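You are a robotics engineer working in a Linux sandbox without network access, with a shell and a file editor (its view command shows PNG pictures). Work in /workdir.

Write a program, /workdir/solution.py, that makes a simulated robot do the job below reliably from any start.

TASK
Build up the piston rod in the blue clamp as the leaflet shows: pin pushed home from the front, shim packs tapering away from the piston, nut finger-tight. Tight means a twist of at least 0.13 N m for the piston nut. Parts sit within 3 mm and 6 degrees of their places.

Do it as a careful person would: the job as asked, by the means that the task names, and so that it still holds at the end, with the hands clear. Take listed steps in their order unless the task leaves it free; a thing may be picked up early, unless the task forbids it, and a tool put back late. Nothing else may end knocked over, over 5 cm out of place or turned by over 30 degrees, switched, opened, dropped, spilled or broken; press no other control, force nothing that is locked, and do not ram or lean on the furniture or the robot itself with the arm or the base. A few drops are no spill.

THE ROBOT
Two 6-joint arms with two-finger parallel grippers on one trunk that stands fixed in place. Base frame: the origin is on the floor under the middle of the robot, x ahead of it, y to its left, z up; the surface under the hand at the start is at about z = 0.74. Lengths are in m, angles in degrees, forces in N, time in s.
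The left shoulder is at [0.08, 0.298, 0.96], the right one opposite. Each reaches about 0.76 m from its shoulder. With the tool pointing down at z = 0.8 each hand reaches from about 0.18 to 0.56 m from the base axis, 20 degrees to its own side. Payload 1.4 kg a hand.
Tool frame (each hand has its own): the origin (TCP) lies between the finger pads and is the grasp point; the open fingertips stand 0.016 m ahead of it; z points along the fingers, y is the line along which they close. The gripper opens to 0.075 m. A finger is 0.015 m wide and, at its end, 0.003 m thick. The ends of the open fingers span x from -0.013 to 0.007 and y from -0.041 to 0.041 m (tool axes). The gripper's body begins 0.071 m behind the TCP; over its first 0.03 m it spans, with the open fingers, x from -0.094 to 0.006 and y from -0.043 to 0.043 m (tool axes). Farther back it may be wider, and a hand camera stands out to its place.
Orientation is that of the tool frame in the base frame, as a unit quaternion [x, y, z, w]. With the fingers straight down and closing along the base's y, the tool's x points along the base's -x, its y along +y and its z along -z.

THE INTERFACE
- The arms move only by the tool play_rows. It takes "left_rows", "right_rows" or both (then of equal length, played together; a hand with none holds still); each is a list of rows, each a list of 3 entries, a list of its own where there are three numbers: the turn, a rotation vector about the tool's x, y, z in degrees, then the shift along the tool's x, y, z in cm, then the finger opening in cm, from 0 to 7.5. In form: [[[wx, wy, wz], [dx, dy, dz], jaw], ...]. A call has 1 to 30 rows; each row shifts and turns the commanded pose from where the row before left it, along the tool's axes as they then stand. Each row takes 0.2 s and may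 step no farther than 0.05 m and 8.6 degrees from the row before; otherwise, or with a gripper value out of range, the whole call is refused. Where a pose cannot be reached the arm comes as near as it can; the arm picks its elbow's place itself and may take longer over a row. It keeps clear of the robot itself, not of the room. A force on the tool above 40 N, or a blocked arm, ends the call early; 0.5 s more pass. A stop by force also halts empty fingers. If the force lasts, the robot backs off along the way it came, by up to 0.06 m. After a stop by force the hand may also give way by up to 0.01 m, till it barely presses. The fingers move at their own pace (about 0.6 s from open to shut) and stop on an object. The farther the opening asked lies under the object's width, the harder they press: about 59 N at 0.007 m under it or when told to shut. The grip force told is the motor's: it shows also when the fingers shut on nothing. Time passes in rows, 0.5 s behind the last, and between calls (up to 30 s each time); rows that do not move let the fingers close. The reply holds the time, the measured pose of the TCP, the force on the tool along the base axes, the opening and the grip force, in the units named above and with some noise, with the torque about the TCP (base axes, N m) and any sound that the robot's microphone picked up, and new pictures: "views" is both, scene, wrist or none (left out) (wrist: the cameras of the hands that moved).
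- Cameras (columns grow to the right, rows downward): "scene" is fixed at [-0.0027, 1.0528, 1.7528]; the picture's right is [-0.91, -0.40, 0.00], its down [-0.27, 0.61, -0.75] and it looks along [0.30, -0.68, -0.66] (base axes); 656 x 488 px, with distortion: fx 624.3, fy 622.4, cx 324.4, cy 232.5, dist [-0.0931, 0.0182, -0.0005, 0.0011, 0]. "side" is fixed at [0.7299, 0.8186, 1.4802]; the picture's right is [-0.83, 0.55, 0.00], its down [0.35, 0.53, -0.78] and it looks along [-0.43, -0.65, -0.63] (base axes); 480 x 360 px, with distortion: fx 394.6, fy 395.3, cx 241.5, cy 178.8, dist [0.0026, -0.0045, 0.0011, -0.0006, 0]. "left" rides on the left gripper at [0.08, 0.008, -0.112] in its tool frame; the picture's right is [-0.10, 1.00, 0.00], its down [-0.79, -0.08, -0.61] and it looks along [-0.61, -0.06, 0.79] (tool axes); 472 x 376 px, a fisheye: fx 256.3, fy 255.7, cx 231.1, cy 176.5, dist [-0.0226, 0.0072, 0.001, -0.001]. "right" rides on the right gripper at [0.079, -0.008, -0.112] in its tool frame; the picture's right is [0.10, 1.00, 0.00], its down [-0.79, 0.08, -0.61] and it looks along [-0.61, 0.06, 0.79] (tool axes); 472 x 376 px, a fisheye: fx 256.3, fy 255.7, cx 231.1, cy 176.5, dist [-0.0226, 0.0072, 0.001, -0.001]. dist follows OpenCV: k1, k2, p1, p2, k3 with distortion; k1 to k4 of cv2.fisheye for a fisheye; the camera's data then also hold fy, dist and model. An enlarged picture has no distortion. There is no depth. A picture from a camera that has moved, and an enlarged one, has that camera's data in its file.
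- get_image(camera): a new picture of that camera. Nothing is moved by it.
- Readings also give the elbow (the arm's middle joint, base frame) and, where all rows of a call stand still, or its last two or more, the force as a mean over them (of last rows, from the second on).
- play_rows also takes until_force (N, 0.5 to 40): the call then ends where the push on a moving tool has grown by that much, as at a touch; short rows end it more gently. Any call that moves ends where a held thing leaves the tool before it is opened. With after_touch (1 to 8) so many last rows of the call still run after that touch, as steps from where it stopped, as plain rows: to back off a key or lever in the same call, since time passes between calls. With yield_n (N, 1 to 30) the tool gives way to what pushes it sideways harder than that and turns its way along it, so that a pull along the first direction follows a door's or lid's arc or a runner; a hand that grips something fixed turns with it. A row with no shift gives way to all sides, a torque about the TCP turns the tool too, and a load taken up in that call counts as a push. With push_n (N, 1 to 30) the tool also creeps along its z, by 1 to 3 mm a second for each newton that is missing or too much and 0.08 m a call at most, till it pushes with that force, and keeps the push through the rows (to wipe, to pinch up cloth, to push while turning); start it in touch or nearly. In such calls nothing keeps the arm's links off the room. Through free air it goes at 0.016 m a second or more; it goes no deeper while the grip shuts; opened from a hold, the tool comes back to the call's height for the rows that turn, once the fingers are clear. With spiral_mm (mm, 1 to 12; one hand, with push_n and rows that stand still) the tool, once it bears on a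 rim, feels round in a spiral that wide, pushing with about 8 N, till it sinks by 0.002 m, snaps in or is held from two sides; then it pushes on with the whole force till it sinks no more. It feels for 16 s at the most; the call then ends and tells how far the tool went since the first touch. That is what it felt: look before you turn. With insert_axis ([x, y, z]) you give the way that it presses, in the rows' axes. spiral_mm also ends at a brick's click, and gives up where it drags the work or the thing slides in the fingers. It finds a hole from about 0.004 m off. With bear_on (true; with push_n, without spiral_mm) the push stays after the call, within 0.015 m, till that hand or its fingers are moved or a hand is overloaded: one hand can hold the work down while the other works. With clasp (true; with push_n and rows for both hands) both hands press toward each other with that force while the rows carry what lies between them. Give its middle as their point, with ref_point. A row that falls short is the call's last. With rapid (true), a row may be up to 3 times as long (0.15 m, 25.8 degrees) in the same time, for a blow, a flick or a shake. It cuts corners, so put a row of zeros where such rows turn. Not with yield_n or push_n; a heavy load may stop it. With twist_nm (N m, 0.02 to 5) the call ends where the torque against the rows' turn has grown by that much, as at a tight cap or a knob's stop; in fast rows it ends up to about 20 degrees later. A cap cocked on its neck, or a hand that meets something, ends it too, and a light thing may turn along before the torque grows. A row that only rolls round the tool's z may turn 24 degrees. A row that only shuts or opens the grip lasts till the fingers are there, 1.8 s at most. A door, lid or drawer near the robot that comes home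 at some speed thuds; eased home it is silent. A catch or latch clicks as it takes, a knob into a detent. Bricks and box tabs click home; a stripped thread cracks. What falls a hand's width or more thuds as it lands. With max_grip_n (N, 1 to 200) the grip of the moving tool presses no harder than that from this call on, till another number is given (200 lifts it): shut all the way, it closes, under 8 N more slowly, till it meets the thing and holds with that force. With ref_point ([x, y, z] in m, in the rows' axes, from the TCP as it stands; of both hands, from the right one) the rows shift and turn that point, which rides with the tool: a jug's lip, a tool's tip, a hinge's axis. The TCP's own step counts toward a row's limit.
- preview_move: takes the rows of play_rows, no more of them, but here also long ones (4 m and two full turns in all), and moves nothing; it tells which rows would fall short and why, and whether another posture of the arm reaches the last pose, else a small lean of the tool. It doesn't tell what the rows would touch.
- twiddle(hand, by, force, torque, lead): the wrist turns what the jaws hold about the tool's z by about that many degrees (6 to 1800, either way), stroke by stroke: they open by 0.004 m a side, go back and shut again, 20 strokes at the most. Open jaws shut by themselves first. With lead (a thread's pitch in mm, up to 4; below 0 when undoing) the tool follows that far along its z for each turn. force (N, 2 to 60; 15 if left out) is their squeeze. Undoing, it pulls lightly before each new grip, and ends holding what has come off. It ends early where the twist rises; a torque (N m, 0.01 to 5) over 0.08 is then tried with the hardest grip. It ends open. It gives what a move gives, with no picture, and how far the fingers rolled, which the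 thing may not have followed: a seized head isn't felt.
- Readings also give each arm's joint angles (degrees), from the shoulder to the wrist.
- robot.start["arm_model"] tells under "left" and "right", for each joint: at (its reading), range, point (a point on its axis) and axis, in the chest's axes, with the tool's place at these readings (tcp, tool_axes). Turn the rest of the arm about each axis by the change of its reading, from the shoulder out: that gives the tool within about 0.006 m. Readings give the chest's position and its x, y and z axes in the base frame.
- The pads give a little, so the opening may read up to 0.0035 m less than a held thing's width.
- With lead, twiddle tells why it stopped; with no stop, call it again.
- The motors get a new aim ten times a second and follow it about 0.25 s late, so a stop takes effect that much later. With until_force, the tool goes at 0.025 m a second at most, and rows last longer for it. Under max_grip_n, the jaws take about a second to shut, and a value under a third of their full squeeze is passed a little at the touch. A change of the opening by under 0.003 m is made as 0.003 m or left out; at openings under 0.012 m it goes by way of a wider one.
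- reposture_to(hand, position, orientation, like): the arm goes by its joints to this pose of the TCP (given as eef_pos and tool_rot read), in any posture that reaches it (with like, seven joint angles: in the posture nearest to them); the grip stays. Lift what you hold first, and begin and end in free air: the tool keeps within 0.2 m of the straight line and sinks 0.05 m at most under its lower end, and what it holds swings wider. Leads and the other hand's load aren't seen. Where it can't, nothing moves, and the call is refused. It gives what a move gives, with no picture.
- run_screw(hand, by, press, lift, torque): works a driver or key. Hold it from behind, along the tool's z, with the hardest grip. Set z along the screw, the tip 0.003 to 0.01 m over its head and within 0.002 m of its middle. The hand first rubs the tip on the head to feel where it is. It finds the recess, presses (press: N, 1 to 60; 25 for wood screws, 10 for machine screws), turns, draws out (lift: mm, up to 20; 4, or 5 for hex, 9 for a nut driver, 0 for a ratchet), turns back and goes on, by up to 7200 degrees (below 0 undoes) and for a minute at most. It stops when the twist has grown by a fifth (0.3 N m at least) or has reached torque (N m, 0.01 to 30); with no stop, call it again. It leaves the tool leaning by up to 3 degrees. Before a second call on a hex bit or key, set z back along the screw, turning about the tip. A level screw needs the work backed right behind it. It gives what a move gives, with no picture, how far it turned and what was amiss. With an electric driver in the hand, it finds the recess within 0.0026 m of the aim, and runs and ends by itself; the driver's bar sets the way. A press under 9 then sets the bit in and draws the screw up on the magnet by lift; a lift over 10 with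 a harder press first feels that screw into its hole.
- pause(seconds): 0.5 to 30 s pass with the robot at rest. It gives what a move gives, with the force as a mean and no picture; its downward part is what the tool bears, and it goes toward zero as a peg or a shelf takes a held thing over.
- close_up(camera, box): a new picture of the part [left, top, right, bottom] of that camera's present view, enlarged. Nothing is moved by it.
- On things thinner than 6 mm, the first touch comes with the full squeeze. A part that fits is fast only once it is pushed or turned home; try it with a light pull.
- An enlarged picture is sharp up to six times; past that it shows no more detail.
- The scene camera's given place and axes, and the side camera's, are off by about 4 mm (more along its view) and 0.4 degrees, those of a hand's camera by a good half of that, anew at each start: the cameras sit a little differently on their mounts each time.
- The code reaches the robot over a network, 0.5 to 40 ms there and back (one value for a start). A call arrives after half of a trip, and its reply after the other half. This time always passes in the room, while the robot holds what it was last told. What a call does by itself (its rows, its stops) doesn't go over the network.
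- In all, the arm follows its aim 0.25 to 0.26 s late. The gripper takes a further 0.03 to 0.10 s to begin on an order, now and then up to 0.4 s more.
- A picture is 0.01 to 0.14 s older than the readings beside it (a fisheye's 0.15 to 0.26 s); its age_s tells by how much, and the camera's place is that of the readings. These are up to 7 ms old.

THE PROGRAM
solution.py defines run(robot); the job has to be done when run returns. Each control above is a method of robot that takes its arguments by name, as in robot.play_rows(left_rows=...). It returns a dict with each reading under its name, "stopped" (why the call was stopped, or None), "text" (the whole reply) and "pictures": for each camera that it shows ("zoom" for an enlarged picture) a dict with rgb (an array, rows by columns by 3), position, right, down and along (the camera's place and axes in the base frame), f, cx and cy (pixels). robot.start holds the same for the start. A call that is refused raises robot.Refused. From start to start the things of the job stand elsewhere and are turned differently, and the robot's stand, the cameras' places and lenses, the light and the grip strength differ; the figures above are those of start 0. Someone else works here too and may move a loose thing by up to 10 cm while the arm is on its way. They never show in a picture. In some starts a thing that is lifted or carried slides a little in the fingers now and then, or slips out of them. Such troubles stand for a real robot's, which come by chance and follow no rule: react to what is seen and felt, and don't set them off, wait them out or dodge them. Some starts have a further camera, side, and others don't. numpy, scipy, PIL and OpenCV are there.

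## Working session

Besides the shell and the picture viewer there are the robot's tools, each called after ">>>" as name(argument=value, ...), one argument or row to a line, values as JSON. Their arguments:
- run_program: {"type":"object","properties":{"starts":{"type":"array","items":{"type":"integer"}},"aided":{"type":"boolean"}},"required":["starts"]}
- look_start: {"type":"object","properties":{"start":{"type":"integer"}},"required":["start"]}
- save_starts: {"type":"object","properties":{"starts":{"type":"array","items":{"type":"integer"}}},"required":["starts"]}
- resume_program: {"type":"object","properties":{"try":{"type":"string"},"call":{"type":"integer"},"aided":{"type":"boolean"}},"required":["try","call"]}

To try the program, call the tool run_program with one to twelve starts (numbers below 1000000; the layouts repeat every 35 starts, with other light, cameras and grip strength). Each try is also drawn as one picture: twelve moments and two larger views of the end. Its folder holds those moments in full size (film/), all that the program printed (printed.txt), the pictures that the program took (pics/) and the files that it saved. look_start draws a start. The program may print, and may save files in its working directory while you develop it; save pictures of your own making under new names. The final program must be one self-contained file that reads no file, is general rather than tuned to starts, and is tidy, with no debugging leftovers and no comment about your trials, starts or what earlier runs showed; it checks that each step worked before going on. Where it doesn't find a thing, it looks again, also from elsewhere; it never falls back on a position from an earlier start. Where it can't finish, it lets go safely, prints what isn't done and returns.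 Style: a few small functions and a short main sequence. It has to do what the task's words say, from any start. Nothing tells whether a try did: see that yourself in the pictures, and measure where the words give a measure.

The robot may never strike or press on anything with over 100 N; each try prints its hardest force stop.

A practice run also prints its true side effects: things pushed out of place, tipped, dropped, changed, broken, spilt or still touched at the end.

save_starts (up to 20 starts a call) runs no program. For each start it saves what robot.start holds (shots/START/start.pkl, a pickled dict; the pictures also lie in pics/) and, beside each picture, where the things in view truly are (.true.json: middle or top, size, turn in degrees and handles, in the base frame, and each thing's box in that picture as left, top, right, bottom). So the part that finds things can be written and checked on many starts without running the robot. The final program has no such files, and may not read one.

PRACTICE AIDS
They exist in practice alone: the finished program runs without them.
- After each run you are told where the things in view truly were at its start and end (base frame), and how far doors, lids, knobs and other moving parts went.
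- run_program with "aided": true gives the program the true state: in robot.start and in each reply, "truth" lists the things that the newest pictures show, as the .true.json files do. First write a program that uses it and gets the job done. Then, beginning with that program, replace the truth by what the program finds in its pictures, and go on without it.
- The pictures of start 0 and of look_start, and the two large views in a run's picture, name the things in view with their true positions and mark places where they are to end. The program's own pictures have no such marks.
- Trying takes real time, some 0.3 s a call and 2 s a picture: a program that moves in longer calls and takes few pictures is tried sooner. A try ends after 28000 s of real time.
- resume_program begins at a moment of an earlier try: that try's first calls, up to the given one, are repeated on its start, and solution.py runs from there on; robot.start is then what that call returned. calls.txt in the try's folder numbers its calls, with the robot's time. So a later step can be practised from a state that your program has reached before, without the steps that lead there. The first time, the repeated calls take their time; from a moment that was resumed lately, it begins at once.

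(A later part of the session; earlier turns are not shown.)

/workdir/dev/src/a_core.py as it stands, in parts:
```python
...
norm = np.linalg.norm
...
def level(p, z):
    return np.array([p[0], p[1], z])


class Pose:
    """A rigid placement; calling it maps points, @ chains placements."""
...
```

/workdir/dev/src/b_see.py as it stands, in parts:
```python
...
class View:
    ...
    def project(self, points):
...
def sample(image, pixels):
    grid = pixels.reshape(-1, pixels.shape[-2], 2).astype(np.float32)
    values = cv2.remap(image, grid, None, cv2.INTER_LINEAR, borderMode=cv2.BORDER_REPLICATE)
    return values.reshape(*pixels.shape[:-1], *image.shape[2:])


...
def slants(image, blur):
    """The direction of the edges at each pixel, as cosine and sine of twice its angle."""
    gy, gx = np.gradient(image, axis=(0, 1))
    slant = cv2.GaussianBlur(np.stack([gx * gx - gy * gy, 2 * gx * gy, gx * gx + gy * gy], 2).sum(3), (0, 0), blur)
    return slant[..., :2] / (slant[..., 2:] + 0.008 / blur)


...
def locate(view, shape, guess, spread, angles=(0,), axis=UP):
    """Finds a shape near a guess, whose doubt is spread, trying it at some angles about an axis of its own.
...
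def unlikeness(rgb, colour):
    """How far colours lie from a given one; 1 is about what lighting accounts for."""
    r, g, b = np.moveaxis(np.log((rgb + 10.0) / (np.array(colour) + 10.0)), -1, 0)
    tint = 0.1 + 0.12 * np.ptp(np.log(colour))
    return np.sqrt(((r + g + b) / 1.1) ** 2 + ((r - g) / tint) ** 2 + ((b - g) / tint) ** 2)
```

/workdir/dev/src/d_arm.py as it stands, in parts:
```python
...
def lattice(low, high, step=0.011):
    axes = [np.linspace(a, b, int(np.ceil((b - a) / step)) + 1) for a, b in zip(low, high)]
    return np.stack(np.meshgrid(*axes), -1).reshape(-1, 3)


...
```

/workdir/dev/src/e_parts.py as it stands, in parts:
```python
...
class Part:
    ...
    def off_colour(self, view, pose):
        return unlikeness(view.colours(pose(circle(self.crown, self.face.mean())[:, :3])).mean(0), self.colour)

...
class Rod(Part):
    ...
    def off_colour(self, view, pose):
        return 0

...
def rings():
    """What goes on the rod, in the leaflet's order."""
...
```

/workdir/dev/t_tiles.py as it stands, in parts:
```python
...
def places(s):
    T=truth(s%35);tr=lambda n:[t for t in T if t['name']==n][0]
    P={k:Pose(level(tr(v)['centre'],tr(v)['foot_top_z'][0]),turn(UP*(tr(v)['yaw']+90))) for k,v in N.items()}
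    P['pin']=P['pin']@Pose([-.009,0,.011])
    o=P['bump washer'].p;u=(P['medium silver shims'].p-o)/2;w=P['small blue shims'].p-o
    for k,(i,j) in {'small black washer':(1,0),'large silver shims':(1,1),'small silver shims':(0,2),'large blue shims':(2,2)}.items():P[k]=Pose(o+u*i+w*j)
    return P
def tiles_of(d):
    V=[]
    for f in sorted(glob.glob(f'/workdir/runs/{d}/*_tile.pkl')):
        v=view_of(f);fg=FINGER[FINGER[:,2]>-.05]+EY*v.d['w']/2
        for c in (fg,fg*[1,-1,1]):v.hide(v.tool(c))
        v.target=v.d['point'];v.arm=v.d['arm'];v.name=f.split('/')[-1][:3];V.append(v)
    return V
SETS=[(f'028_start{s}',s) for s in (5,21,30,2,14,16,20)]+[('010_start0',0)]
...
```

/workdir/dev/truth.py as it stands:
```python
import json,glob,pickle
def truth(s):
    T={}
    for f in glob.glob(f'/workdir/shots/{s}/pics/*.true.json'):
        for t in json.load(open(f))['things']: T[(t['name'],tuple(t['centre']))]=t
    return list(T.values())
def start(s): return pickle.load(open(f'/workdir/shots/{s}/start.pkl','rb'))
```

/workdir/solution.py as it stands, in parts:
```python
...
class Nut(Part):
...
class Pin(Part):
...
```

```bash
cd /workdir/dev; cat src/e_parts.py src/f_find.py src/g_job.py
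```

```text
# ------------------------------------------------------------------- parts

PEG, SOFT = TABLE + 0.022, 8


class Part:
    """A thing to be fitted. Sizes are given in mm; pose is where it was last seen."""

    keyed, spins, all_spins, leans, sunk = False, (0,), (0,), (45, 40, 50, 35, 53, 30, 56, 25, 20), 0.006

    def __init__(self, name, diameter, height, bore, colour, rest=TABLE, squeeze=25, pieces=None, rims=None):
        self.name, self.colour, self.rest, self.squeeze, self.pose = name, colour, rest, squeeze, None
        self.radius, self.width, self.height = diameter / 2000, diameter / 1000, height / 1000
        self.pieces = pieces or [puck(diameter, 0, height)]
        self.rims = rims or [(diameter, height - 0.6), (diameter - 1.2, height), (bore, height)]
        self.face = np.array([d for d, z in self.rims if z > height - 0.3]) / 2000
        self.crown, self.middle = UP * self.height, UP * self.height / 2

    def shape(self, eye):
        return np.vstack([silhouette(self.pieces, eye), near_arcs(self.rims, eye)])

    def resting(self, eye):
        return self.shape(eye)

    def squeezed(self, width):
        """Its shape between the fingers."""
        squash = np.tile([1, min(1, (width + 0.0006) / self.width) if self.squeeze <= SOFT else 1, 1], 2)
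        return lambda eye: self.shape(eye / squash[:3]) * squash

    def off_colour(self, view, pose):
        return unlikeness(view.colours(pose(circle(self.crown, self.face.mean())[:, :3])).mean(0), self.colour)

    @property
    def raised(self):
        return self.pose.p[2] > TABLE + 0.016

    @property
    def hold(self):
        """The point that is taken between the pads."""
        return UP * (0.003 if self.raised else 0.0095 + 0.003 * (self.height > 0.02))

    def headings(self, outward):
        return outward + np.arange(-110, 111, 10)

    def solids(self):
        return [Solid(self.pose, self.pose.p[2] + self.height, self.radius)]

    def stand(self):
        """What it is kept on."""
        return [Solid(self.pose, PEG + 0.005, 0.01), Solid(self.pose, TABLE + 0.008, 0.056)] if self.raised else []


class Spring(Part):
    spins = all_spins = range(0, 360, 30)
    turns = np.linspace(-2.35, 2.35, 140)
    path = np.c_[9.76 * np.cos(2 * np.pi * turns), 9.76 * np.sin(2 * np.pi * turns),
                 np.interp(turns, [-2.35, -1.47, 1.47, 2.35], [1.3, 2.85, 27.15, 28.7])] / 1000

    def shape(self, eye):
        return wire(self.path, 0.00174, eye)


class Nut(Part):
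    keyed, spins, all_spins = True, range(-20, 31, 10), range(0, 60, 10)

    def __init__(self):
        super().__init__("nut", 19.6, 9, (), (160, 140, 72), pieces=[puck(19.6, 0, 9, 0.9, 6)], rims=[(17, 9), (10, 9)])
        self.width = 0.017

    def shape(self, eye):
        corners = circle(np.zeros(3), 0.001, 6)[:, :2]
        flanks = prism(9.8 * corners, 0.00085, 0.00815, eye, 9)
        flanks = flanks[(flanks[:, 2] < 0.008) | (flanks[:, :2] @ eye[:2] > 0)]
        return np.vstack([flanks, polygon(8.83 * corners, 0.009, 8), polygon(6.08 * corners, 0.009, 5)])

    def headings(self, outward):
        return bearing(self.pose.R[:, 0]) + np.arange(-150, 151, 60)


class Rod(Part):
    keyed, spins, leans, hold, sunk = True, (-6, -3, 0, 3, 6), (57, 55, 60), UP * 0.066, 0.02
    shape, resting = staticmethod(eye_shape), staticmethod(stand_shape)

    def __init__(self):
        pieces = [turned(*[(18, z) for z in range(0, 205, 12)], sides=6)]
        super().__init__("rod", 14, 204, 0, None, TABLE + 0.01, squeeze=200, pieces=pieces)
        self.middle = UP * 0.025

    def off_colour(self, view, pose):
        return 0

    def headings(self, outward):
        return bearing(self.pose.R[:, 0]) + np.arange(-180, 180, 10)

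    def solids(self):
        return [Solid(self.pose, self.pose.p[2] + TIP, 0.007)]


class Pin(Part):
    keyed, spins, all_spins, leans = True, (-6, -3, 0, 3, 6), range(-90, 91, 8), (38, 42, 46)
    hold, socket = np.array([-0.023, 0, 0.003]), Pose([0.009, 0.1, -0.022])
    shape = staticmethod(pin_shape)

    def __init__(self):
        super().__init__("pin", 22, 22, 0, (175, 55, 55), TABLE + 0.032, squeeze=200, pieces=PIN, rims=[(1, 22), (16, 22)])
        self.crown, self.middle = np.array([-0.015, 0, 0.009]), EX * 0.005

    def headings(self, outward):
        return [bearing(self.pose.R[:, 0])]

    def solids(self):
        return [Solid(self.pose @ Pose(EX * 0.009), self.pose.p[2] + 0.011, half=(0.04, 0.012))]

    def stand(self):
        return [Solid(self.pose @ Pose([0.009, 0.05, 0]), TABLE + 0.011, half=(0.05, 0.1)),
                Solid(self.pose @ self.socket, TABLE + 0.028, half=(0.015, 0.017)),
                Solid(self.pose @ Pose(EX * 0.005), TABLE + 0.026, half=(0.022, 0.012))] if self.raised else []


def shims(name, diameter, colour):
    return Part(name, diameter, 2, (), colour, PEG, pieces=[puck(diameter, 0, 1.75, 0)], rims=[(diameter, 1.75), (9.9, 1.75)])


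def rings():
    """What goes on the rod, in the leaflet's order."""
    black, blue, silver = (46, 49, 54), (50, 82, 175), (175, 185, 202)
    return [Part("bump washer", 38, 3, 15.9, black, PEG),
            Part("bump rubber", 36, 30, (), (205, 178, 118), squeeze=SOFT,
                 rims=[(36, 11.4), (31.3, 12), (23, 30), (15.8, 30)],
                 pieces=[puck(36, 0, 11.9), turned((31.3, 12), (24.1, 29.4), (22.9, 30))]),
            Part("end cover", 46, 12, 15.9, (178, 64, 64), pieces=[turned((41.8, 0), (43, 0.6), (46, 11.4), (44.8, 12))]),
            Part("seal head", 40, 22, (), silver, rims=[(28.6, 22), (38.8, 22), (40, 11.45), (40.7, 8.1)],
                 pieces=[puck(40, 0, 22), puck(40.7, 8.1, 11.4, 0.1)]),
            Part("rod seal", 26, 9, 16.5, (90, 125, 116), squeeze=SOFT),
            Part("seal keeper", 32, 3, 15.9, (182, 110, 67), PEG),
            Spring("spring", 23, 30, 16, (70, 95, 155), squeeze=15),
            Part("spring collar", 28, 9, 15.9, (222, 225, 230)),
            Part("stop plate", 30, 4, 11.3, (160, 146, 86), PEG),
            shims("small blue shims", 23, blue),
            shims("large blue shims", 35, blue),
            Part("piston", 40, 14, (), (90, 94, 102), rims=[(11.5, 14), (38.8, 14), (40.3, 3.1), (40.3, 11.1)]),
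            shims("large silver shims", 35, silver),
            shims("medium silver shims", 28, silver),
            shims("small silver shims", 21, silver),
            Part("nut washer", 19, 4, 11, black, PEG)]


# ----------------------------------------------------------------- finding

TILE, CELL = 0.16, 0.0012


def likely_spots(view, parts, z):
    """For each of some parts whose tops lie at the height z, the spot in a view where a ring of its
    size and colour is most likely, as rows of likelihood, part and spot."""
    points = lattice(level(view.target - TILE, z), level(view.target + TILE, z), CELL)
    points = points.reshape(int(np.sqrt(len(points))), -1, 3)
    pixels = view.project(points)
    soft, seen = sample(view.soft, pixels), cv2.erode(sample(view.clear, pixels), np.ones((15, 15)))
    slant, (y, x) = slants(soft, 0.6), np.mgrid[-21:22, -21:22] * CELL + 1e-9
    r = np.hypot(x, y)
    for part in parts:
        rims = sum(np.exp(-((r - radius) / CELL) ** 2) for radius in part.face)
        face = abs(r - part.face.mean()) < np.ptp(part.face) * 0.4
        edges = sum(cv2.filter2D(slant[..., k], -1, rims * way / r ** 2 / rims.sum()) for k, way in enumerate((x * x - y * y, 2 * x * y)))
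        score = edges - 0.12 * unlikeness(cv2.filter2D(soft ** 2 - 4, -1, face / face.sum()), part.colour) - 9.0 * (seen == 0)
        best = np.unravel_index(score.argmax(), score.shape)
        yield score[best], part, points[best]


def find_parts(views, parts, dropped=()):
    """The poses of those parts that the views show. A dropped part is sought on the table, too."""
    kinds = [(part, rest) for part in parts for rest in {part.rest} | ({TABLE} if part in dropped else set())]
    sightings = []
    for part, rest in kinds:
        spots = [(*spot, view) for view in views for spot in likely_spots(view, [part], rest + part.crown[2])]
        for likelihood, _, spot, view in sorted(spots, key=lambda row: -row[0])[:3]:
            doubt = 0.002 + 0.5 * norm(part.crown[:2])
            pose, share = locate(view, part.resting, Pose(level(spot, rest)), [0.7, 0.7, 8, doubt, doubt, 0.003], part.all_spins)
            sightings.append((share + max(likelihood, 0) - 0.1 * part.off_colour(view, pose), part, pose))
            #~ DEBUG.append((part.name,view.name,likelihood,share,part.off_colour(view,pose),pose))
    found = {}
    for score, part, pose in sorted(sightings, key=lambda row: -row[0]):
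        if score > 0.6 and part not in found and all(norm((pose.p - other.p)[:2]) > 0.016 for other in found.values()):
            found[part] = pose
    return found


# ------------------------------------------------------------------ taking

GRASP = np.array([0.002, 0, 0.0105])
SIGHT = np.linspace([0.08, 0, -0.112], GRASP, 16)[1:-3]


def hand_at(point, heading, lean):
    R = attitude(heading, lean)
    return Pose(point - R @ GRASP, R)


def opening(part):
    return min(OPEN, 2 * part.radius + 0.018)


def merit(arm, tools, solids, jaw):
    """How well the hand can stand in all these poses: the room it has, less for a twisted wrist."""
    postures = [arm.posture(tool) for tool in tools]
    if not all(reachable(q, 2.5) for q in postures):
        return -1
    room = min(arm.clearance(q, solids, jaw, SIGHT) for q in postures)
    return min(room, 0.02) + 0.02 - 1.5e-4 * abs(postures[0][4:]).max() if room > 0.005 else -1


def plan(bench, part, goal, stops, keyed=False):
    """The arm, and its poses for taking a part and for holding it at a goal; the stops are offsets
    from the goal that it has to reach as well. A keyed part keeps its turn to the goal. Or None."""
    best, solids, source, target = (0, None), bench.solids(part), part.pose(part.hold), goal(part.hold)
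    around = [solid for solid in solids if solid not in bench.built]
    for (rank, lean), arm in itertools.product(enumerate(part.leans), bench.arms):
        if best[0] > 0.08 - 0.003 * rank:
            break

        def rated(point, headings, offsets, solids):
            tools = [hand_at(point, heading, lean) for heading in headings]
            return [(merit(arm, [tool + way for way in offsets], solids, opening(part)), tool) for tool in tools]

        headings = np.array(part.headings(bearing(source - arm.root)))
        takes = rated(source, headings, [UP * 0, UP * 0.04], solids)
        if max(take[0] for take in takes) < 0:
            continue
        swing = bearing(goal.R[:, 0]) - bearing(part.pose.R[:, 0])
        puts = rated(target, headings + swing if keyed else bearing(target - arm.root) + np.arange(-60, 61, 15), stops, around)
        for (a, take), (b, put) in zip(takes, puts) if keyed else itertools.product(takes, puts):
            if a + b - 0.003 * rank > best[0]:
                best = a + b - 0.003 * rank, (arm, take, put)
    return best[1]


def sight(arm, part, doubt):
    """Looks whether a part lies where it is thought to, and notes its exact pose."""
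    view = arm.look(part.pose(part.middle), max(part.radius, 0.02) + 3 * doubt + 0.003)
    pose, share = locate(view, part.resting, part.pose, [0.7, 0.7, 8, doubt, doubt, min(doubt, 0.003)], part.spins)
    #~ log('sight',fmt(part.pose.inv@pose),round(share,2))
    if share > 0.5:
        part.pose = pose
    return share > 0.5


def take(bench, arm, part, tool):
    """Takes a part, with the hand leaning and heading as in tool. Gives its pose in the hand, or None."""
    def over_part():
        R = turn(UP * (bearing(part.pose.R[:, 0]) - yaw) * part.keyed) @ tool.R
        return Pose(part.pose(part.hold) - R @ GRASP, R)

    if len(part.spins) == 1:
        part.pose = Pose(part.pose.p, turn(UP * bearing(tool.R[:, 2])))
    yaw, arm.jaw = bearing(part.pose.R[:, 0]), opening(part)
    back = UP * 0.04 if part.height < 0.1 else level(tool.R[:, 2], 0) * -0.035
    bench.travel(arm, tool + back)
    if not sight(arm, part, 0.006):
        return None
    arm.settle(over_part() + back / 3, 0.002)
    arm.settle(over_part(), 0.001)
    sight(arm, part, 0.0012)
    arm.settle(over_part(), 0.0007)
    arm.grip(0, part.squeeze)
    if not 0.75 * part.width < arm.width < part.width + 0.003:
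        arm.grip(opening(part))
        arm.move(arm.tool + back)
        return None
    held = arm.tool.inv @ part.pose
    held = held + EY * -held(part.hold)[1]
    arm.glide(UP * part.sunk, 0.005)
    arm.shift(UP * 0.03)
    arm.load = held(np.vstack(part.pieces)[::3])
    return held


def in_hand(arm, part, held):
    """The part's pose in the hand as the camera sees it now, or None."""
    def beside_pads(eye):
        outline = part.squeezed(arm.width)(eye)
        x, y, z = (held(outline[:, :3]) - GRASP).T
        return outline[(abs(y) < arm.width / 2 - 0.0002) | (np.hypot(x, z) > 0.025)]

    view = arm.look((arm.tool @ held)(part.middle), max(part.radius, 0.015) + 0.006)
    pose, share = locate(view, beside_pads, arm.tool @ held, [1.5, 1.5, 3, 0.0012, 0.0012, 0.0012])
    #~ log('in hand',fmt(held.inv@arm.tool.inv@pose),round(share,2))
    return arm.tool.inv @ pose if share > 0.4 else None
```

```bash
cd /workdir/dev; for f in build.py hooks.py xc.py xb.py x5.py x6.py x7.py x9.py x10.py dv.py t_tiles.py t_find.py jm.py lg.sh; do echo "### $f"; cat $f; done
```

```text
### build.py
import sys,glob,base64,zlib,re
s=''.join(open(f).read() for f in sorted(glob.glob('/workdir/dev/src/*.py')))
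if len(sys.argv)>1:
    s=s.replace('#~ ','')+'\n'+open('/workdir/dev/hooks.py').read()
    for a in sys.argv[1:]:
        if a.endswith('.pk'): s+='\nSTATE=%r\n'%base64.b64encode(zlib.compress(open(glob.glob('/workdir/runs/'+a)[0],'rb').read()))
        else: s+='\n'+open('/workdir/dev/'+a).read()
else: s=re.sub(r'(?m)^ *#~ .*\n','',s)
open('/workdir/solution.py','w').write(s.rstrip('\n')+'\n')
compile(s,'solution.py','exec')
### hooks.py
import pickle, time
from PIL import Image
np.set_printoptions(precision=4,suppress=True,linewidth=200)
_L=open('log.txt','a'); _N=[0]; TAG=['']; SAVE=[True]
def log(*a): print(*a,file=_L,flush=True)
class Spy:
    def __init__(s,r): s._r=r; s.start=r.start; s.Refused=r.Refused; s.last=r.start
    def __getattr__(s,n):
        f=getattr(s._r,n)
        def call(**k):
            r=f(**k);_N[0]+=1
            if 'left_eef_pos' in r:s.last=r
            x=[l for l in r.get('text','').split('\n') if l and not l.startswith(('left_','right_','chest','t:','left joints','right joints','truth'))]
            if n not in('close_up','get_image') and (x or r.get('stopped')): log('  #%d'%_N[0],n,{a:b for a,b in k.items() if 'rows' not in a},'STOP',r.get('stopped'),x)
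            return r
        return call
_look=Arm.look
def _look2(self,point,half,*a,**k):
    v=_look(self,point,half,*a,**k);v.name='%03d_%s'%(_N[0],TAG[0])
    if SAVE[0]:pickle.dump(dict(pic=v.lens,cam=(v.pose.p,v.pose.R),tool=(self.tool.p,self.tool.R),w=self.width,point=point,arm=self.name,clear=np.packbits(v.clear)),open(v.name+'.pkl','wb'))
    return v
Arm.look=_look2
_fit=fit
def fit(view,shape,pose,*a,**k):
    P,share=_fit(view,shape,pose,*a,**k)
    if hasattr(view,'name'):
        d=view.__dict__.setdefault('dots',{});d[getattr(shape,'__qualname__','s')]=(traced(view,shape,P)[1],share)
        im=(255*(view.rgb/255)**.8).astype(np.uint8)
        for i,(px,sh) in enumerate(d.values()):
            c=[(255,0,0),(0,255,0),(255,255,0)][i%3]
            for u in px:cv2.circle(im,(int(u[0]*16),int(u[1]*16)),17,c,-1,shift=4)
            cv2.putText(im,'%.2f'%sh,(5+70*i,460),0,.7,c,2)
        Image.fromarray(im).save(view.name+'.jpg',quality=88)
    return P,share
def show(arm,tag='',goal=None):
    t=arm.tool;r=arm.robot.last
    log('#%d'%_N[0],tag,arm.name,'t',r['t'],'p',t.p,*(['err',((t.p-goal.p)*1000).round(1),'rot',turn_of(t.R@goal.R.T).round(1)] if goal else []),'F',arm.force,'T',r[arm.name+'_torque'],'w',arm.width,r[arm.name+'_grasp_force'])
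def true(robot,name,k=0):
    return [t for t in robot.start['truth'] if t['name']==name][k]
### xc.py
def rough_clamp(robot):
    grid=lattice([.25,-.2,.785],[.7,.25,.785],.003);n=len(np.unique(grid[:,0]));m=0
    for p in robot.start['pictures'].values():
        m=m+cv2.blur(is_blue(View(p).colours(grid.reshape(-1,n,3))).astype(np.float32),(17,19))
    return Pose(level(grid[np.argmax(m)],TABLE))
def park(arm,solids): arm.travel(Pose([.22,.42*arm.side,1.03],attitude(30*arm.side,20)),solids)
high=[Solid(Pose([.6,0,0]),.95,0,(.4,1))]
def prepare(robot):
    arms=[Arm(robot,'left',1),Arm(robot,'right',-1)];clamp=rough_clamp(robot);log('rough',clamp.p)
    sight=[]
    park(arms[1],high)
    for arm in arms:
        ok=False;guess=clamp
        for q in varied([q for q in viewpoints(arm,clamp(UP*.03),(0,15,-15)) if abs(q[5])<70],8):
            arm.travel(arm.pose_at(q),high)
            if not ok: TAG[0]='tips';ok=find_fingertips(arm)
            TAG[0]='clamp';v=arm.look(clamp(UP*.03),.115);P=see_clamp(v,clamp);P or log(arm.name,q.round(0),'failed')
            if P:sight.append((arm,arm.joints-arm.offsets,v.pose.inv@P));clamp=calibrate(arms,sight,clamp)
        park(arm,high)
    clamp=calibrate(arms,sight,clamp);log('clamp',clamp.p,turn_of(clamp.R),[(a.offsets.round(2),a.root) for a in arms])
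    E=[clamp.inv@arm.pose_at(q+arm.offsets)@arm.skew@arm.mount@seen for arm,q,seen in sight];log('cal worst',np.max([abs(np.r_[e(UP*.03)*1000-UP*30,turn_of(e.R)]) for e in E],0).round(2))
    pickle.dump(([(a.name,q,s.p,s.R) for a,q,s in sight],[(a.mount.p,a.mount.R) for a in arms]),open('sight.pkl','wb'))
    return arms,clamp
def tiles(arms):
    for arm,ys in zip(arms,((.55,.34,.13),(-.08,-.29))):
        for i,y in enumerate(ys):
            for x in (.29,.49,.69)[::1-2*(i%2)]:
                t=np.array([x,y,TABLE]);q=next(viewpoints(arm,t),None)
                if q is None:log('no view',x,y);continue
                arm.travel(arm.pose_at(q),high);TAG[0]='tile';v=arm.look(t,.16);log('tile',x,y,v.pose.p)
        park(arm,high)
def true_solids(robot,clamp):
    S={'plate':Solid(clamp,.757,0,(.05,.07)),'block':Solid(clamp,.8,0,BLOCK[:2])}
    for i,t in enumerate(robot.start['truth']):
        P=Pose(t['centre'],turn(UP*t['yaw']));z=t['foot_top_z'][1]
        if 'rod' in t['name'] and 'eyed' in t['name']:
            S['rod']=Solid(P,z,.007);S['socket']=Solid(P,.785,0,(.018,.018));S['holder']=Solid(P@Pose([.05,0,0]),.751,0,(.1,.05))
        elif 'pin' in t['name']:S['pin']=Solid(P,z,0,(.015,.04))
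        else:S[i]=Solid(P,z,t['size'][0]/2)
    return S
GRASP=np.array([.002,0,.0105])
### xb.py
class Bench:
    def __init__(s,robot):
        s.robot=robot;s.rod,s.pin,s.rings,s.nut=Rod(),Pin(),rings(),Nut();s.loose=[s.rod,s.pin,s.nut]+s.rings;s.fixed=[];s.built=[]
    def solids(s,but=None):
        return s.fixed+s.built+[x for p in s.loose if p is not but for x in p.solids()]
    def work(s,stops): return s.built
    def travel(s,arm,goal):
        for o in s.arms:
            if o is not arm and norm(o.tool.p-[.22,.42*o.side,1.03])>.03:park(o,s.solids())
        arm.travel(goal,s.solids())
def aided(robot):
    b=Bench(robot);b.arms,b.clamp=prepare(robot);T=robot.start['truth']
    shift=np.zeros(3)
    def put(part,t,dz=0):part.pose=Pose(level(t['centre'],t['foot_top_z'][0]+dz),turn(UP*(t['yaw']+90)))
    put(b.rod,true(robot,'eyed piston rod'));put(b.pin,true(robot,'clamp pin'),.011);b.pin.pose=b.pin.pose@Pose(EX*-.009)
    N={'bump washer':'bump washer','bump rubber':'bump rubber','end cover':'end cover','seal head':'seal head','rod seal':'rod seal','seal keeper':'seal keeper','spring':'top-out spring','spring collar':'spring collar','stop plate':'stop plate','small blue shims':'small shim pack','piston':'banded piston','medium silver shims':'medium shim pack'}
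    P={p.name:p for p in b.rings}
    for k,v in N.items():put(P[k],true(robot,v))
    o=P['bump washer'].pose.p;u=(P['medium silver shims'].pose.p-o)/2;w=P['small blue shims'].pose.p-o
    for k,(i,j) in {'small black washer':(1,0),'large silver shims':(1,1),'small silver shims':(0,2),'large blue shims':(2,2)}.items():P[k].pose=Pose(o+u*i+w*j)
    b.nut.pose=Pose([.3615,.371,.74])
    for p in b.loose:p.pose=Pose(p.pose.p+(np.array([.003,.004,0]) if p.pose.p[1]>-.05 else [.004,.004,0])+np.cross(UP*.012,p.pose.p-[.48,.08,0]),p.pose.R)
    b.fixed=[Solid(b.clamp,.757,0,(.05,.07)),Solid(b.rod.pose@Pose([0,-.05,0]),.751,0,(.05,.1))]
    b.built=[Solid(b.clamp,.8,0,BLOCK[:2])]
    return b
def stash(b,name):
    r=b.robot;b.robot=None
    for a in b.arms:a.robot=None
    import copy
    def enc(o):
        if isinstance(o,(Pose,Solid,Part,Arm,Bench)):return ('@',type(o).__name__,id(o),{k:enc(v) for k,v in o.__dict__.items() if not callable(v) or isinstance(v,Pose)})
        if isinstance(o,list):return [enc(v) for v in o]
        if isinstance(o,dict):return {k:enc(v) for k,v in o.items()}
        return o
    pickle.dump((enc(b),_N[0]),open(f'state_{name}.pk','wb'));log('STASH',name,'call',_N[0]);b.robot=r
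    for a in b.arms:a.robot=r
def unstash(robot,data):
    import base64,zlib
    e,n=pickle.loads(zlib.decompress(base64.b64decode(data)));_N[0]=n;seen={}
    def dec(o):
        if isinstance(o,tuple) and len(o)==4 and isinstance(o[0],str) and o[0]=='@':
            if o[2] not in seen:
                x=seen[o[2]]=object.__new__(globals()[o[1]]);x.__dict__.update({k:dec(v) for k,v in o[3].items()})
            return seen[o[2]]
        if isinstance(o,list):return [dec(v) for v in o]
        if isinstance(o,dict):return {k:dec(v) for k,v in o.items()}
        return o
    b=dec(e);b.robot=robot
    for a in b.arms:a.robot=robot
    return b
def fmt(P): return str((P.p*1000).round(1))+str(turn_of(P.R).round(1))
def revive(robot):
    b=unstash(robot,STATE);fresh={p.name:p for p in [Rod(),Pin(),Nut()]+rings()}
    for p in [b.rod,b.pin,b.nut]+b.rings:
        pose=p.pose;p.__dict__.update(fresh[p.name].__dict__);p.pose=pose
    for a in b.arms:
        p=a.read.p;a.note(robot.start)
        if norm(p-a.read.p)>.002:a.aim=a.read
    return b
_play=Arm.play;VERB=[False];_V=open('verbose.txt','a')
def _play2(self,poses,**o):
    a=self.read.p;c=self.aim.p;r=_play(self,poses,**o)
    print('#%d'%_N[0],self.name[0],TAG[0],'cmd',((poses[-1].p-c)*1e3).round(1),'went',((self.read.p-a)*1e3).round(1),'lead',((self.aim.p-self.read.p)*1e3).round(1),'F',self.force,'w',self.width,self.robot.last[self.name+'_grasp_force'],'T',self.robot.last[self.name+'_torque'],file=_V,flush=True)
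    return r
Arm.play=_play2
### x5.py
def run(robot):
    robot=Spy(robot);b=aided(robot);stash(b,'cal');rod=b.rod
    goal=b.clamp@Pose(UP*(BLOCK[2]-POCKET_DEPTH));b.built,keep=[],b.built;b.fixed+=keep
    arm,tk,put=plan(b,rod,goal,[UP*0,UP*.04],True);log(arm.name,arm.posture(tk),arm.posture(put))
    TAG[0]='rod';held=take(b,arm,rod,tk);show(arm,'took');log('held',fmt(held));b.loose.remove(rod)
    b.travel(arm,put+UP*.04);TAG[0]='rodhand'
    for k in range(2):
        h=in_hand(arm,rod,held);log('in hand',fmt(held.inv@h));held=h
        v=arm.look(b.clamp(UP*.06),.045);C,sh=locate(v,clamp_shape,b.clamp,[.7,.7,1,.003,.003,.003]);log('clamp',fmt(b.clamp.inv@C),sh)
        mouth=C@Pose(UP*BLOCK[2])@held.inv;arm.settle(mouth+UP*.004);show(arm,'hover',mouth)
    stash(b,'hover')
    for z in (.002,0,-.002,-.004,-.008,-.014,-.02,-.026,-.029,-.032):
        arm.move(mouth+UP*z,pace=.003);show(arm,'down',mouth)
        if arm.tool.p[2]-mouth.p[2]>z+.005:break
    arm.look(b.clamp(UP*.06),.045);arm.grip(.04);TAG[0]='in';arm.look(b.clamp(UP*.06),.045);arm.load=arm.load[:0]
    arm.shift(level(arm.tool.R[:,2],0)*-.05);arm.shift(UP*.03);arm.look(b.clamp(UP*.08),.06);stash(b,'rod')
### x6.py
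def run(robot):
    robot=Spy(robot);b=revive(robot);pin=b.pin
    foot=b.foot=b.clamp@Pose(UP*(BLOCK[2]-POCKET_DEPTH));b.built=[b.fixed.pop()];b.fixed+=[Solid(foot,.978,.007),b.rod.solids()[1]]
    goal=b.clamp@Pose([-BLOCK[0],0,PIN_HEIGHT]);away=b.clamp.R[:,0]*-(PIN_LENGTH+.004)
    arm,tk,put=plan(b,pin,goal,[away,EX*0],True);log(arm.name,arm.posture(tk),arm.posture(put))
    TAG[0]='pin';held=take(b,arm,pin,tk);show(arm,'took');log('held',fmt(held));b.loose.remove(pin)
    b.travel(arm,put+away*1.25+UP*.01);TAG[0]='pinhand'
    for k in range(2):
        h=in_hand(arm,pin,held);log('in hand',h and fmt(held.inv@h));held=h or held
        v=arm.look(b.clamp([-.022,0,.04]),.06);C,sh=locate(v,clamp_shape,b.clamp,[.7,.7,1,.003,.003,.003]);log('clamp',fmt(b.clamp.inv@C),sh)
        home=C@Pose([-BLOCK[0],0,PIN_HEIGHT])@held.inv;arm.settle(home+away);show(arm,'hover',home)
    stash(b,'pinhover');VERB[0]=True
    log('left',arm.slide(-away*.3,.012));arm.look(b.clamp([-.022,0,.04]),.04)
    log('left',arm.slide(-away*.8,.025));show(arm,'in',home)
    arm.look(b.clamp([-.022,0,.04]),.04);arm.grip(.04);arm.load=arm.load[:0];VERB[0]=False
    arm.shift(arm.tool.R[:,2]*-.04);q=next(viewpoints(arm,goal.p));b.fixed+=b.built;b.built=[];b.travel(arm,arm.pose_at(q));arm.look(goal.p,.06);stash(b,'pin')
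### x7.py
def upright(pose): return Pose(pose.p,turn(UP*bearing(pose.R[:,0])))
def deepest(tool):
    c,s=-tool.R[2,2],-tool.R[2,0]
    return min((.0815-.005*s)/c,.096*s+.0815*c-.004)-.009
def enter(arm,mouth,depth):
    ahead=unit(level(mouth.R[:,2],0))
    for along,aside in [(0,0),(1,0),(-1,0),(2,0),(-2,0),(0,1),(0,-1),(3,0),(-3,0)]:
        spot=mouth+.0012*(along*ahead+aside*mouth.R[:,1])
        arm.settle(spot+UP*.0035,.0005);show(arm,'hover',spot)
        arm.slide(UP*(spot.p[2]-depth-arm.tool.p[2]),lead=.006);show(arm,'slid %s %s'%(along,aside),spot)
        if arm.tool.p[2]<spot.p[2]-depth+.0025: return spot
    raise Trouble('caught')
def thread(b,ring):
    tag=ring.name.replace(' ','')[:12];tip=b.foot@Pose(UP*TIP)
    if ring.name=='stop plate':b.top=SHOULDER
    if ring.name=='rod seal':b.top-=.004
    seat=b.top-TIP;log('==',ring.name,b.top)
    arm,tk,put=plan(b,ring,tip,[UP*.02,UP*max(seat+.008,-.09)]);log(arm.name,arm.posture(tk).round(),arm.posture(put).round())
    TAG[0]=tag+'_take';held=take(b,arm,ring,tk);show(arm,'took');b.loose.remove(ring)
    tip=b.tips.get(arm.name,tip)
    b.travel(arm,put+UP*.015+(tip.p-b.foot(UP*TIP)))
    for gap in (.009,0):
        TAG[0]=tag+'_hand';h=in_hand(arm,ring,held);held=h or held
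        TAG[0]=tag+'_tip';v=arm.look(tip(UP*-.026),.032,True);T,sh=locate(v,tip_shape(b.top),tip,[.7,.7,1,.003,.003,.002]);log('tip',fmt(b.foot.inv@T),round(sh,2));tip=T
        mouth=Pose(tip.p,upright(arm.tool@held).R)@held.inv
        if gap:arm.settle(mouth+UP*gap,.001)
    b.tips[arm.name]=Pose(tip.p,b.foot.R);TAG[0]=tag+'_down'
    low=max(seat+max(.0115-ring.hold[2],.003),ring.hold[2]*-1-deepest(mouth))
    mouth=enter(arm,mouth,min(.008,-low))
    if low<-.044: enter(arm,mouth+UP*-.044,min(.008,-.044-low))
    rest=mouth.p[2]+low-arm.tool.p[2]
    if rest<-.001:log('left',arm.slide(UP*rest,step=.015));show(arm,'low',mouth)
    log('drop',low-seat);arm.grip(opening(ring));arm.load=arm.load[:0]
    TAG[0]=tag+'_seat';want=Pose(b.foot(UP*b.top)+(tip.p-b.foot(UP*TIP)));v=arm.look(want(ring.middle),.03,True)
    P,sh=locate(v,ring.shape,want,[1,1,1,.002,.002,.002]);log('seat',fmt(want.inv@P),sh)
    arm.shift(level(arm.tool.R[:,2],0)*-.06)
    b.built.append(Solid(b.foot,b.foot.p[2]+b.top+ring.height,ring.radius));b.top+=ring.height
### x9.py
def swing(arm,degrees,drop=0,**options):
    tool,lead=arm.tool,joints_for(arm.nominal,arm.aim)+arm.offsets-arm.joints
    c=tool(GRASP);path=[]
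    for s in np.linspace(0,1,int(abs(degrees)/7)+2)[1:]:
        path.append(arm.posture(Pose(c-UP*drop*s,turn(UP*degrees*s))@(tool+-c))+lead)
    return arm.follow(path,**options)
def run(robot):
    robot=Spy(robot);b=revive(robot);nut=b.nut;arm=b.arms[0];held=b.held;tip=b.tip
    def st(tag):
        P=arm.tool@held;r=robot.last
        log('#%d'%_N[0],tag,((P.p-tip.p)*1e3).round(1),'h %.1f'%bearing(arm.tool.R[:,2]),'aim %.1f'%(bearing(arm.aim.R[:,2])-bearing(arm.read.R[:,2])),'F',arm.force,'T',r['left_torque'][2],'w',arm.width)
    TAG[0]='nut_on';h=bearing(arm.tool.R[:,2])+60;_N[0]=1239
    for k in range(10):
        arm.grip(.03);swing(arm,h-bearing(arm.tool.R[:,2]));arm.settle(hand_at(tip(nut.hold)-UP*.0105,h,45),.0008)
        arm.look(tip.p-UP*.005,.02);arm.grip(0,20);st('grip');h=bearing(arm.tool.R[:,2])
        for j in range(6):
            swing(arm,-10)
            if j==5 or abs(robot.last['left_torque'][2])>.1:st('turn')
            if abs(robot.last['left_torque'][2])>.3:
                arm.look(tip.p-UP*.005,.02);stash(b,'seated');return
        h=bearing(arm.tool.R[:,2])+60
### x10.py
def run(robot):
    robot=Spy(robot);arms,clamp=prepare(robot)
    for arm,ys in zip(arms,((.52,.3,.08),(-.1,-.32))):
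        for i,y in enumerate(ys):
            for x in (.31,.5,.68)[::1-2*(i%2)]:
                t=np.array([x,y,TABLE]);q=next(viewpoints(arm,t),None)
                if q is None:log('no view',x,y);continue
                arm.travel(arm.pose_at(q),high);TAG[0]='tile';v=arm.look(t,.16)
        park(arm,high)
    pickle.dump((clamp.p,clamp.R),open('clamp.pk','wb'))
### dv.py
import glob,pickle,sys,time
from PIL import Image
DEBUG=[]
def log(*a):pass
def fmt(P): return str((P.p*1000).round(1))+str(turn_of(P.R).round(1))
exec(''.join(open(f).read() for f in sorted(glob.glob('/workdir/dev/src/*.py'))).replace('#~ ',''))
from mont import mont
np.set_printoptions(precision=4,suppress=True,linewidth=200)
def load(n): return pickle.load(open(n if n.startswith('/') else '/workdir/runs/'+n+'.pkl','rb'))
def drawn(view,*pairs):
    im=(255*(view.rgb/255)**.75).astype(np.uint8)
    for k,(shape,pose) in enumerate(pairs):
        for u in traced(view,shape,pose)[1]:cv2.circle(im,(int(u[0]*16),int(u[1]*16)),15,[(255,0,0),(0,255,0),(255,255,0)][k%3],-1,shift=4)
    return im

def view_of(n):
    d=load(n);v=View(d['pic'],Pose(*d['cam']));v.d=d;v.tool=Pose(*d['tool'])
    if 'clear' in d:v.clear=np.unpackbits(d['clear'])[:v.clear.size].reshape(v.clear.shape)
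    return v
def files(run,pat): return sorted(glob.glob(f'/workdir/runs/{run}*/{pat}.pkl'))
def measure(v,shape,pose,w=3):
    pts,px,nn=traced(v,shape,pose);st=np.arange(-w,w+.01,.25)
    e=contrast(v,px[:,None]+st[:,None]*nn[:,None],nn[:,None]*.7);k=e.argmax(1)
    return st[k],e.max(1),px
def multi(views,make,x0,pose0,scale,rigid=False,its=6,w0=8,tilt=.3):
    """fits shape parameters x and one pose per view (or one for all)"""
    x=np.array(x0,float);poses=list(pose0);n=len(x)
    for w in np.geomspace(w0,1.5,its):
        rows=[];rhs=[]
        for i,v in enumerate(views):
            sh=make(x);pts,px,nn=traced(v,sh,poses[i]);g,c,_=measure(v,sh,poses[i],w);wt=np.clip((c-.15)/.5,0,1)/(1+(g/(.5*w))**2)*(abs(g)<w-.3)
            J=np.zeros((len(px),n+6*len(views)))
            for k in range(n):
                y=x.copy();y[k]+=.15;p2,q2,n2=traced(v,make(y),poses[i]);j=np.argmin(norm(px[:,None]-q2[None],axis=-1)+20*(1-abs(nn@n2.T)),1)
                J[:,k]=np.clip(((q2[j]-px)*(n2[j]*np.sign((n2[j]*nn).sum(1))[:,None]+nn)/2).sum(1)/.15,-20,20)
            P=poses[i];mv=[np.cross(a,pts-P.p)*np.pi/180 for a in np.eye(3)]+list(np.eye(3)*.001);o=n+(0 if rigid else 6*i)
            J[:,o:o+6]=np.array([((v.project(pts+1e-3*m)-px)*nn).sum(1)*1e3 for m in mv]).T
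            rows.append(J*wt[:,None]);rhs.append(g*wt)
        A=np.vstack(rows);b=np.concatenate(rhs);D=np.r_[1/np.array(scale,float),np.tile([1/tilt,1/tilt,.1,.05,.05,.05],len(views))]
        d=np.linalg.lstsq(np.vstack([A,np.diag(D)]),np.r_[b,D*np.r_[np.array(x0)-x,np.zeros(6*len(views))]],rcond=None)[0];x=x+d[:n]
        for i in range(len(views)):
            e=d[n+(0 if rigid else 6*i):][:6];poses[i]=Pose(poses[i].p+e[3:]*.001,turn(e[:3])@poses[i].R)
    return x,poses,np.sqrt(np.mean((b-A@d)**2))
### t_tiles.py
from dv import *
from truth import *
N={'bump washer':'bump washer','bump rubber':'bump rubber','end cover':'end cover','seal head':'seal head','rod seal':'rod seal','seal keeper':'seal keeper','spring':'top-out spring','spring collar':'spring collar','stop plate':'stop plate','small blue shims':'small shim pack','piston':'banded piston','medium silver shims':'medium shim pack','rod':'eyed piston rod','pin':'clamp pin'}
def places(s):
    T=truth(s%35);tr=lambda n:[t for t in T if t['name']==n][0]
    P={k:Pose(level(tr(v)['centre'],tr(v)['foot_top_z'][0]),turn(UP*(tr(v)['yaw']+90))) for k,v in N.items()}
    P['pin']=P['pin']@Pose([-.009,0,.011])
    o=P['bump washer'].p;u=(P['medium silver shims'].p-o)/2;w=P['small blue shims'].p-o
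    for k,(i,j) in {'small black washer':(1,0),'large silver shims':(1,1),'small silver shims':(0,2),'large blue shims':(2,2)}.items():P[k]=Pose(o+u*i+w*j)
    return P
def tiles_of(d):
    V=[]
    for f in sorted(glob.glob(f'/workdir/runs/{d}/*_tile.pkl')):
        v=view_of(f);fg=FINGER[FINGER[:,2]>-.05]+EY*v.d['w']/2
        for c in (fg,fg*[1,-1,1]):v.hide(v.tool(c))
        v.target=v.d['point'];v.arm=v.d['arm'];v.name=f.split('/')[-1][:3];V.append(v)
    return V
SETS=[(f'028_start{s}',s) for s in (5,21,30,2,14,16,20)]+[('010_start0',0)]
if __name__=='__main__':
    out=[]
    for d,s in SETS:
        V=tiles_of(d);P=places(s)
        tab={a:np.median(np.vstack([v.rgb[::8,::8].reshape(-1,3) for v in V if v.arm==a]),0) for a in('left','right')};print(s,tab)
        for part in rings():
            for v in V:
                g=Pose(P[part.name].p)
                if norm((g.p-v.target)[:2])>.15 or not v.inside(v.project(g(circle(UP*0,part.radius+.01)[:,:3]))).all():continue
                t=time.time();pose,sh=locate(v,part.shape,g,[.7,.7,8,.008,.008,.003],part.spins);t=time.time()-t
                r={'bump rubber':.0097,'spring':.0098,'seal head':.017}.get(part.name,(part.radius+(.008 if part.name in('bump washer','end cover','rod seal','seal keeper','spring collar') else .0055))/2)
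                c=v.colours(pose(circle(UP*part.height,r)[:,:3]))
                out.append((s,part.name,v.name,sh,pose.p,pose.p-g.p,c.mean(0),tab[v.arm],t))
    pickle.dump(out,open('/workdir/tmp/cols.pk','wb'))
    for part in rings():
        o=[x for x in out if x[1]==part.name];sh=np.array([x[3] for x in o]);g=[x for x in o if x[3]>.6]
        c=np.sqrt(np.array([x[6] for x in g])+4)/np.sqrt(np.array([x[7] for x in g])+4);raw=np.log(np.array([x[6] for x in g])+10);rel=raw-np.log(np.array([x[7] for x in g])+10)
        f=lambda l:np.c_[l.mean(1),l[:,0]-l[:,1],l[:,2]-l[:,1]]
        print('%-20s'%part.name,len(o),'share',np.percentile(sh,[0,20,50]).round(2),'rgb',np.median([x[6] for x in g],0).round(),'rel',f(rel).mean(0).round(2),f(rel).std(0).round(2),'raw sd',f(raw).std(0).round(2),'t %.2f'%np.mean([x[8] for x in o]))
### t_find.py
from t_tiles import *
for d,s in SETS:
    if len(sys.argv)>1 and str(s) not in sys.argv[1:]:continue
    V=tiles_of(d);P=places(s);parts=[Pin(),Nut()]+rings();DEBUG.clear();t=time.time()
    F=find_parts(V,parts);print('== start',s,'t %.1f'%(time.time()-t))
    for p in parts:
        ref=P[p.name].p if p.name in P else F[p].p if p in F else UP*0
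        rows=[(norm((r[5].p-ref)[:2])<.022,r) for r in DEBUG if r[0]==p.name]
        sc=lambda r:r[3]+max(r[2],0)-.1*r[4]
        T=[r for ok,r in rows if ok];W=[r for ok,r in rows if not ok]
        f=lambda R:'%.2f(l%.2f s%.2f c%.1f)'%(sc(max(R,key=sc)),*max(R,key=sc)[2:5]) if R else '-'
        if not T or sc(max(T,key=sc))<1.25 or (W and sc(max(W,key=sc))>.75) or p.name in('pin','nut'):print('  %-20s'%p.name,'true',f(T),'false',f(W),p in F and (((F[p].p-ref)*1e3).round(),round(bearing(F[p].R[:,0])-bearing(P[p.name].R[:,0]),1) if p.name=='pin' else F[p].p.round(3) if p.name=='nut' else ''))
### jm.py
# python3 jm.py out cols scale run pattern...   (montage of fit overlays, upright)
from dv import *
fs=sorted({f for p in sys.argv[5:] for f in glob.glob(f'/workdir/runs/{sys.argv[4]}*/{p}.pkl')})
ims=[]
for f in fs:
    j=f[:-4]+'.jpg'
    im=np.array(Image.open(j)) if glob.glob(j) else (255*(load(f)['pic']['rgb']/255)**.8).astype(np.uint8)
    im=im[::-1,::-1].copy();im[:34,-210:]=im[:34,-210:][::-1,::-1].copy();cv2.putText(im,f.split('/')[-1][:-4],(4,462),0,.8,(255,0,255),2);ims.append(im)
mont(ims,'/workdir/tmp/'+sys.argv[1],int(sys.argv[2]),float(sys.argv[3]))
### lg.sh
cat /workdir/runs/$1*/log.txt | sed -e 's/ t [0-9.]* p \[[^]]*\]//' -e 's/ rot .* w / w /' -e 's/  */ /g' | cut -c1-${2:-110}
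```

```bash
cd /workdir/dev; cat > src/f_find.py <<'EOF'
# ----------------------------------------------------------------- finding

TILE, CELL = 0.16, 0.0012


def likely_spots(view, part, rest):
    """The spots in a view that look like the top of a part that lies at the height rest, with their likelihoods."""
    z = rest + part.crown[2]
    points = lattice(level(view.target - TILE, z), level(view.target + TILE, z), CELL)
    points = points.reshape(int(np.sqrt(len(points))), -1, 3)
    pixels = view.project(points)
    soft, seen = sample(view.soft, pixels), cv2.erode(sample(view.clear, pixels), np.ones((15, 15)))
    slant, (y, x) = slants(soft, 0.6), np.mgrid[-21:22, -21:22] * CELL + 1e-9
    r = np.hypot(x, y)
    rims = sum(np.exp(-((r - radius) / CELL) ** 2) for radius in part.face)
    face = abs(r - part.face.mean()) < np.ptp(part.face) * 0.4
    edges = sum(cv2.filter2D(slant[..., k], -1, rims * way / r ** 2 / rims.sum())
                for k, way in enumerate((x * x - y * y, 2 * x * y)))
    score = edges - 0.12 * unlikeness(cv2.filter2D(soft ** 2 - 4, -1, face / face.sum()), part.colour) - 9.0 * (seen == 0)
    peaks = (score == cv2.dilate(score, np.ones((21, 21)))) & (score > -0.1)
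    return [(likelihood, level(spot, rest), view) for likelihood, spot in zip(score[peaks], points[peaks])]


EOF
cat > t_cand.py <<'EOF'
from t_tiles import *
for d,s in SETS:
    if str(s) not in sys.argv[1:]:continue
    V=tiles_of(d);P=places(s);P['nut washer']=P['small black washer'];parts=[Pin(),Nut()]+rings();out=[];t=time.time()
    for part in parts:
        spots=sorted([x for v in V for x in likely_spots(v,part,part.rest)],key=lambda r:-r[0])
        for k,(l,spot,view) in enumerate(spots[:12]):
            doubt = 0.002 + 0.5 * norm(part.crown[:2])
            pose, share = locate(view, part.resting, Pose(spot), [0.7, 0.7, 8, doubt, doubt, 0.003], part.all_spins)
            near=min(P,key=lambda n:norm((P[n].p-pose.p)[:2]));dist=norm((P[near].p-pose.p)[:2])
            out.append((s,part.name,k,view.name,l,share,part.off_colour(view,pose),pose.p,near if dist<.025 else '-',dist,len(spots)))
    pickle.dump(out,open(f'/workdir/tmp/cand{s}.pk','wb'));print(s,time.time()-t)
EOF
(OMP_NUM_THREADS=1 OPENBLAS_NUM_THREADS=1 python3 t_cand.py 5 21 30 2 & OMP_NUM_THREADS=1 OPENBLAS_NUM_THREADS=1 python3 t_cand.py 14 16 20 0; wait)
```

```text
14 35.7852418422699
16 35.320146799087524
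20 35.34648561477661
0 32.932454347610474
5 36.42340874671936
21 35.020806550979614
30 35.51244902610779
2 34.84015130996704
```

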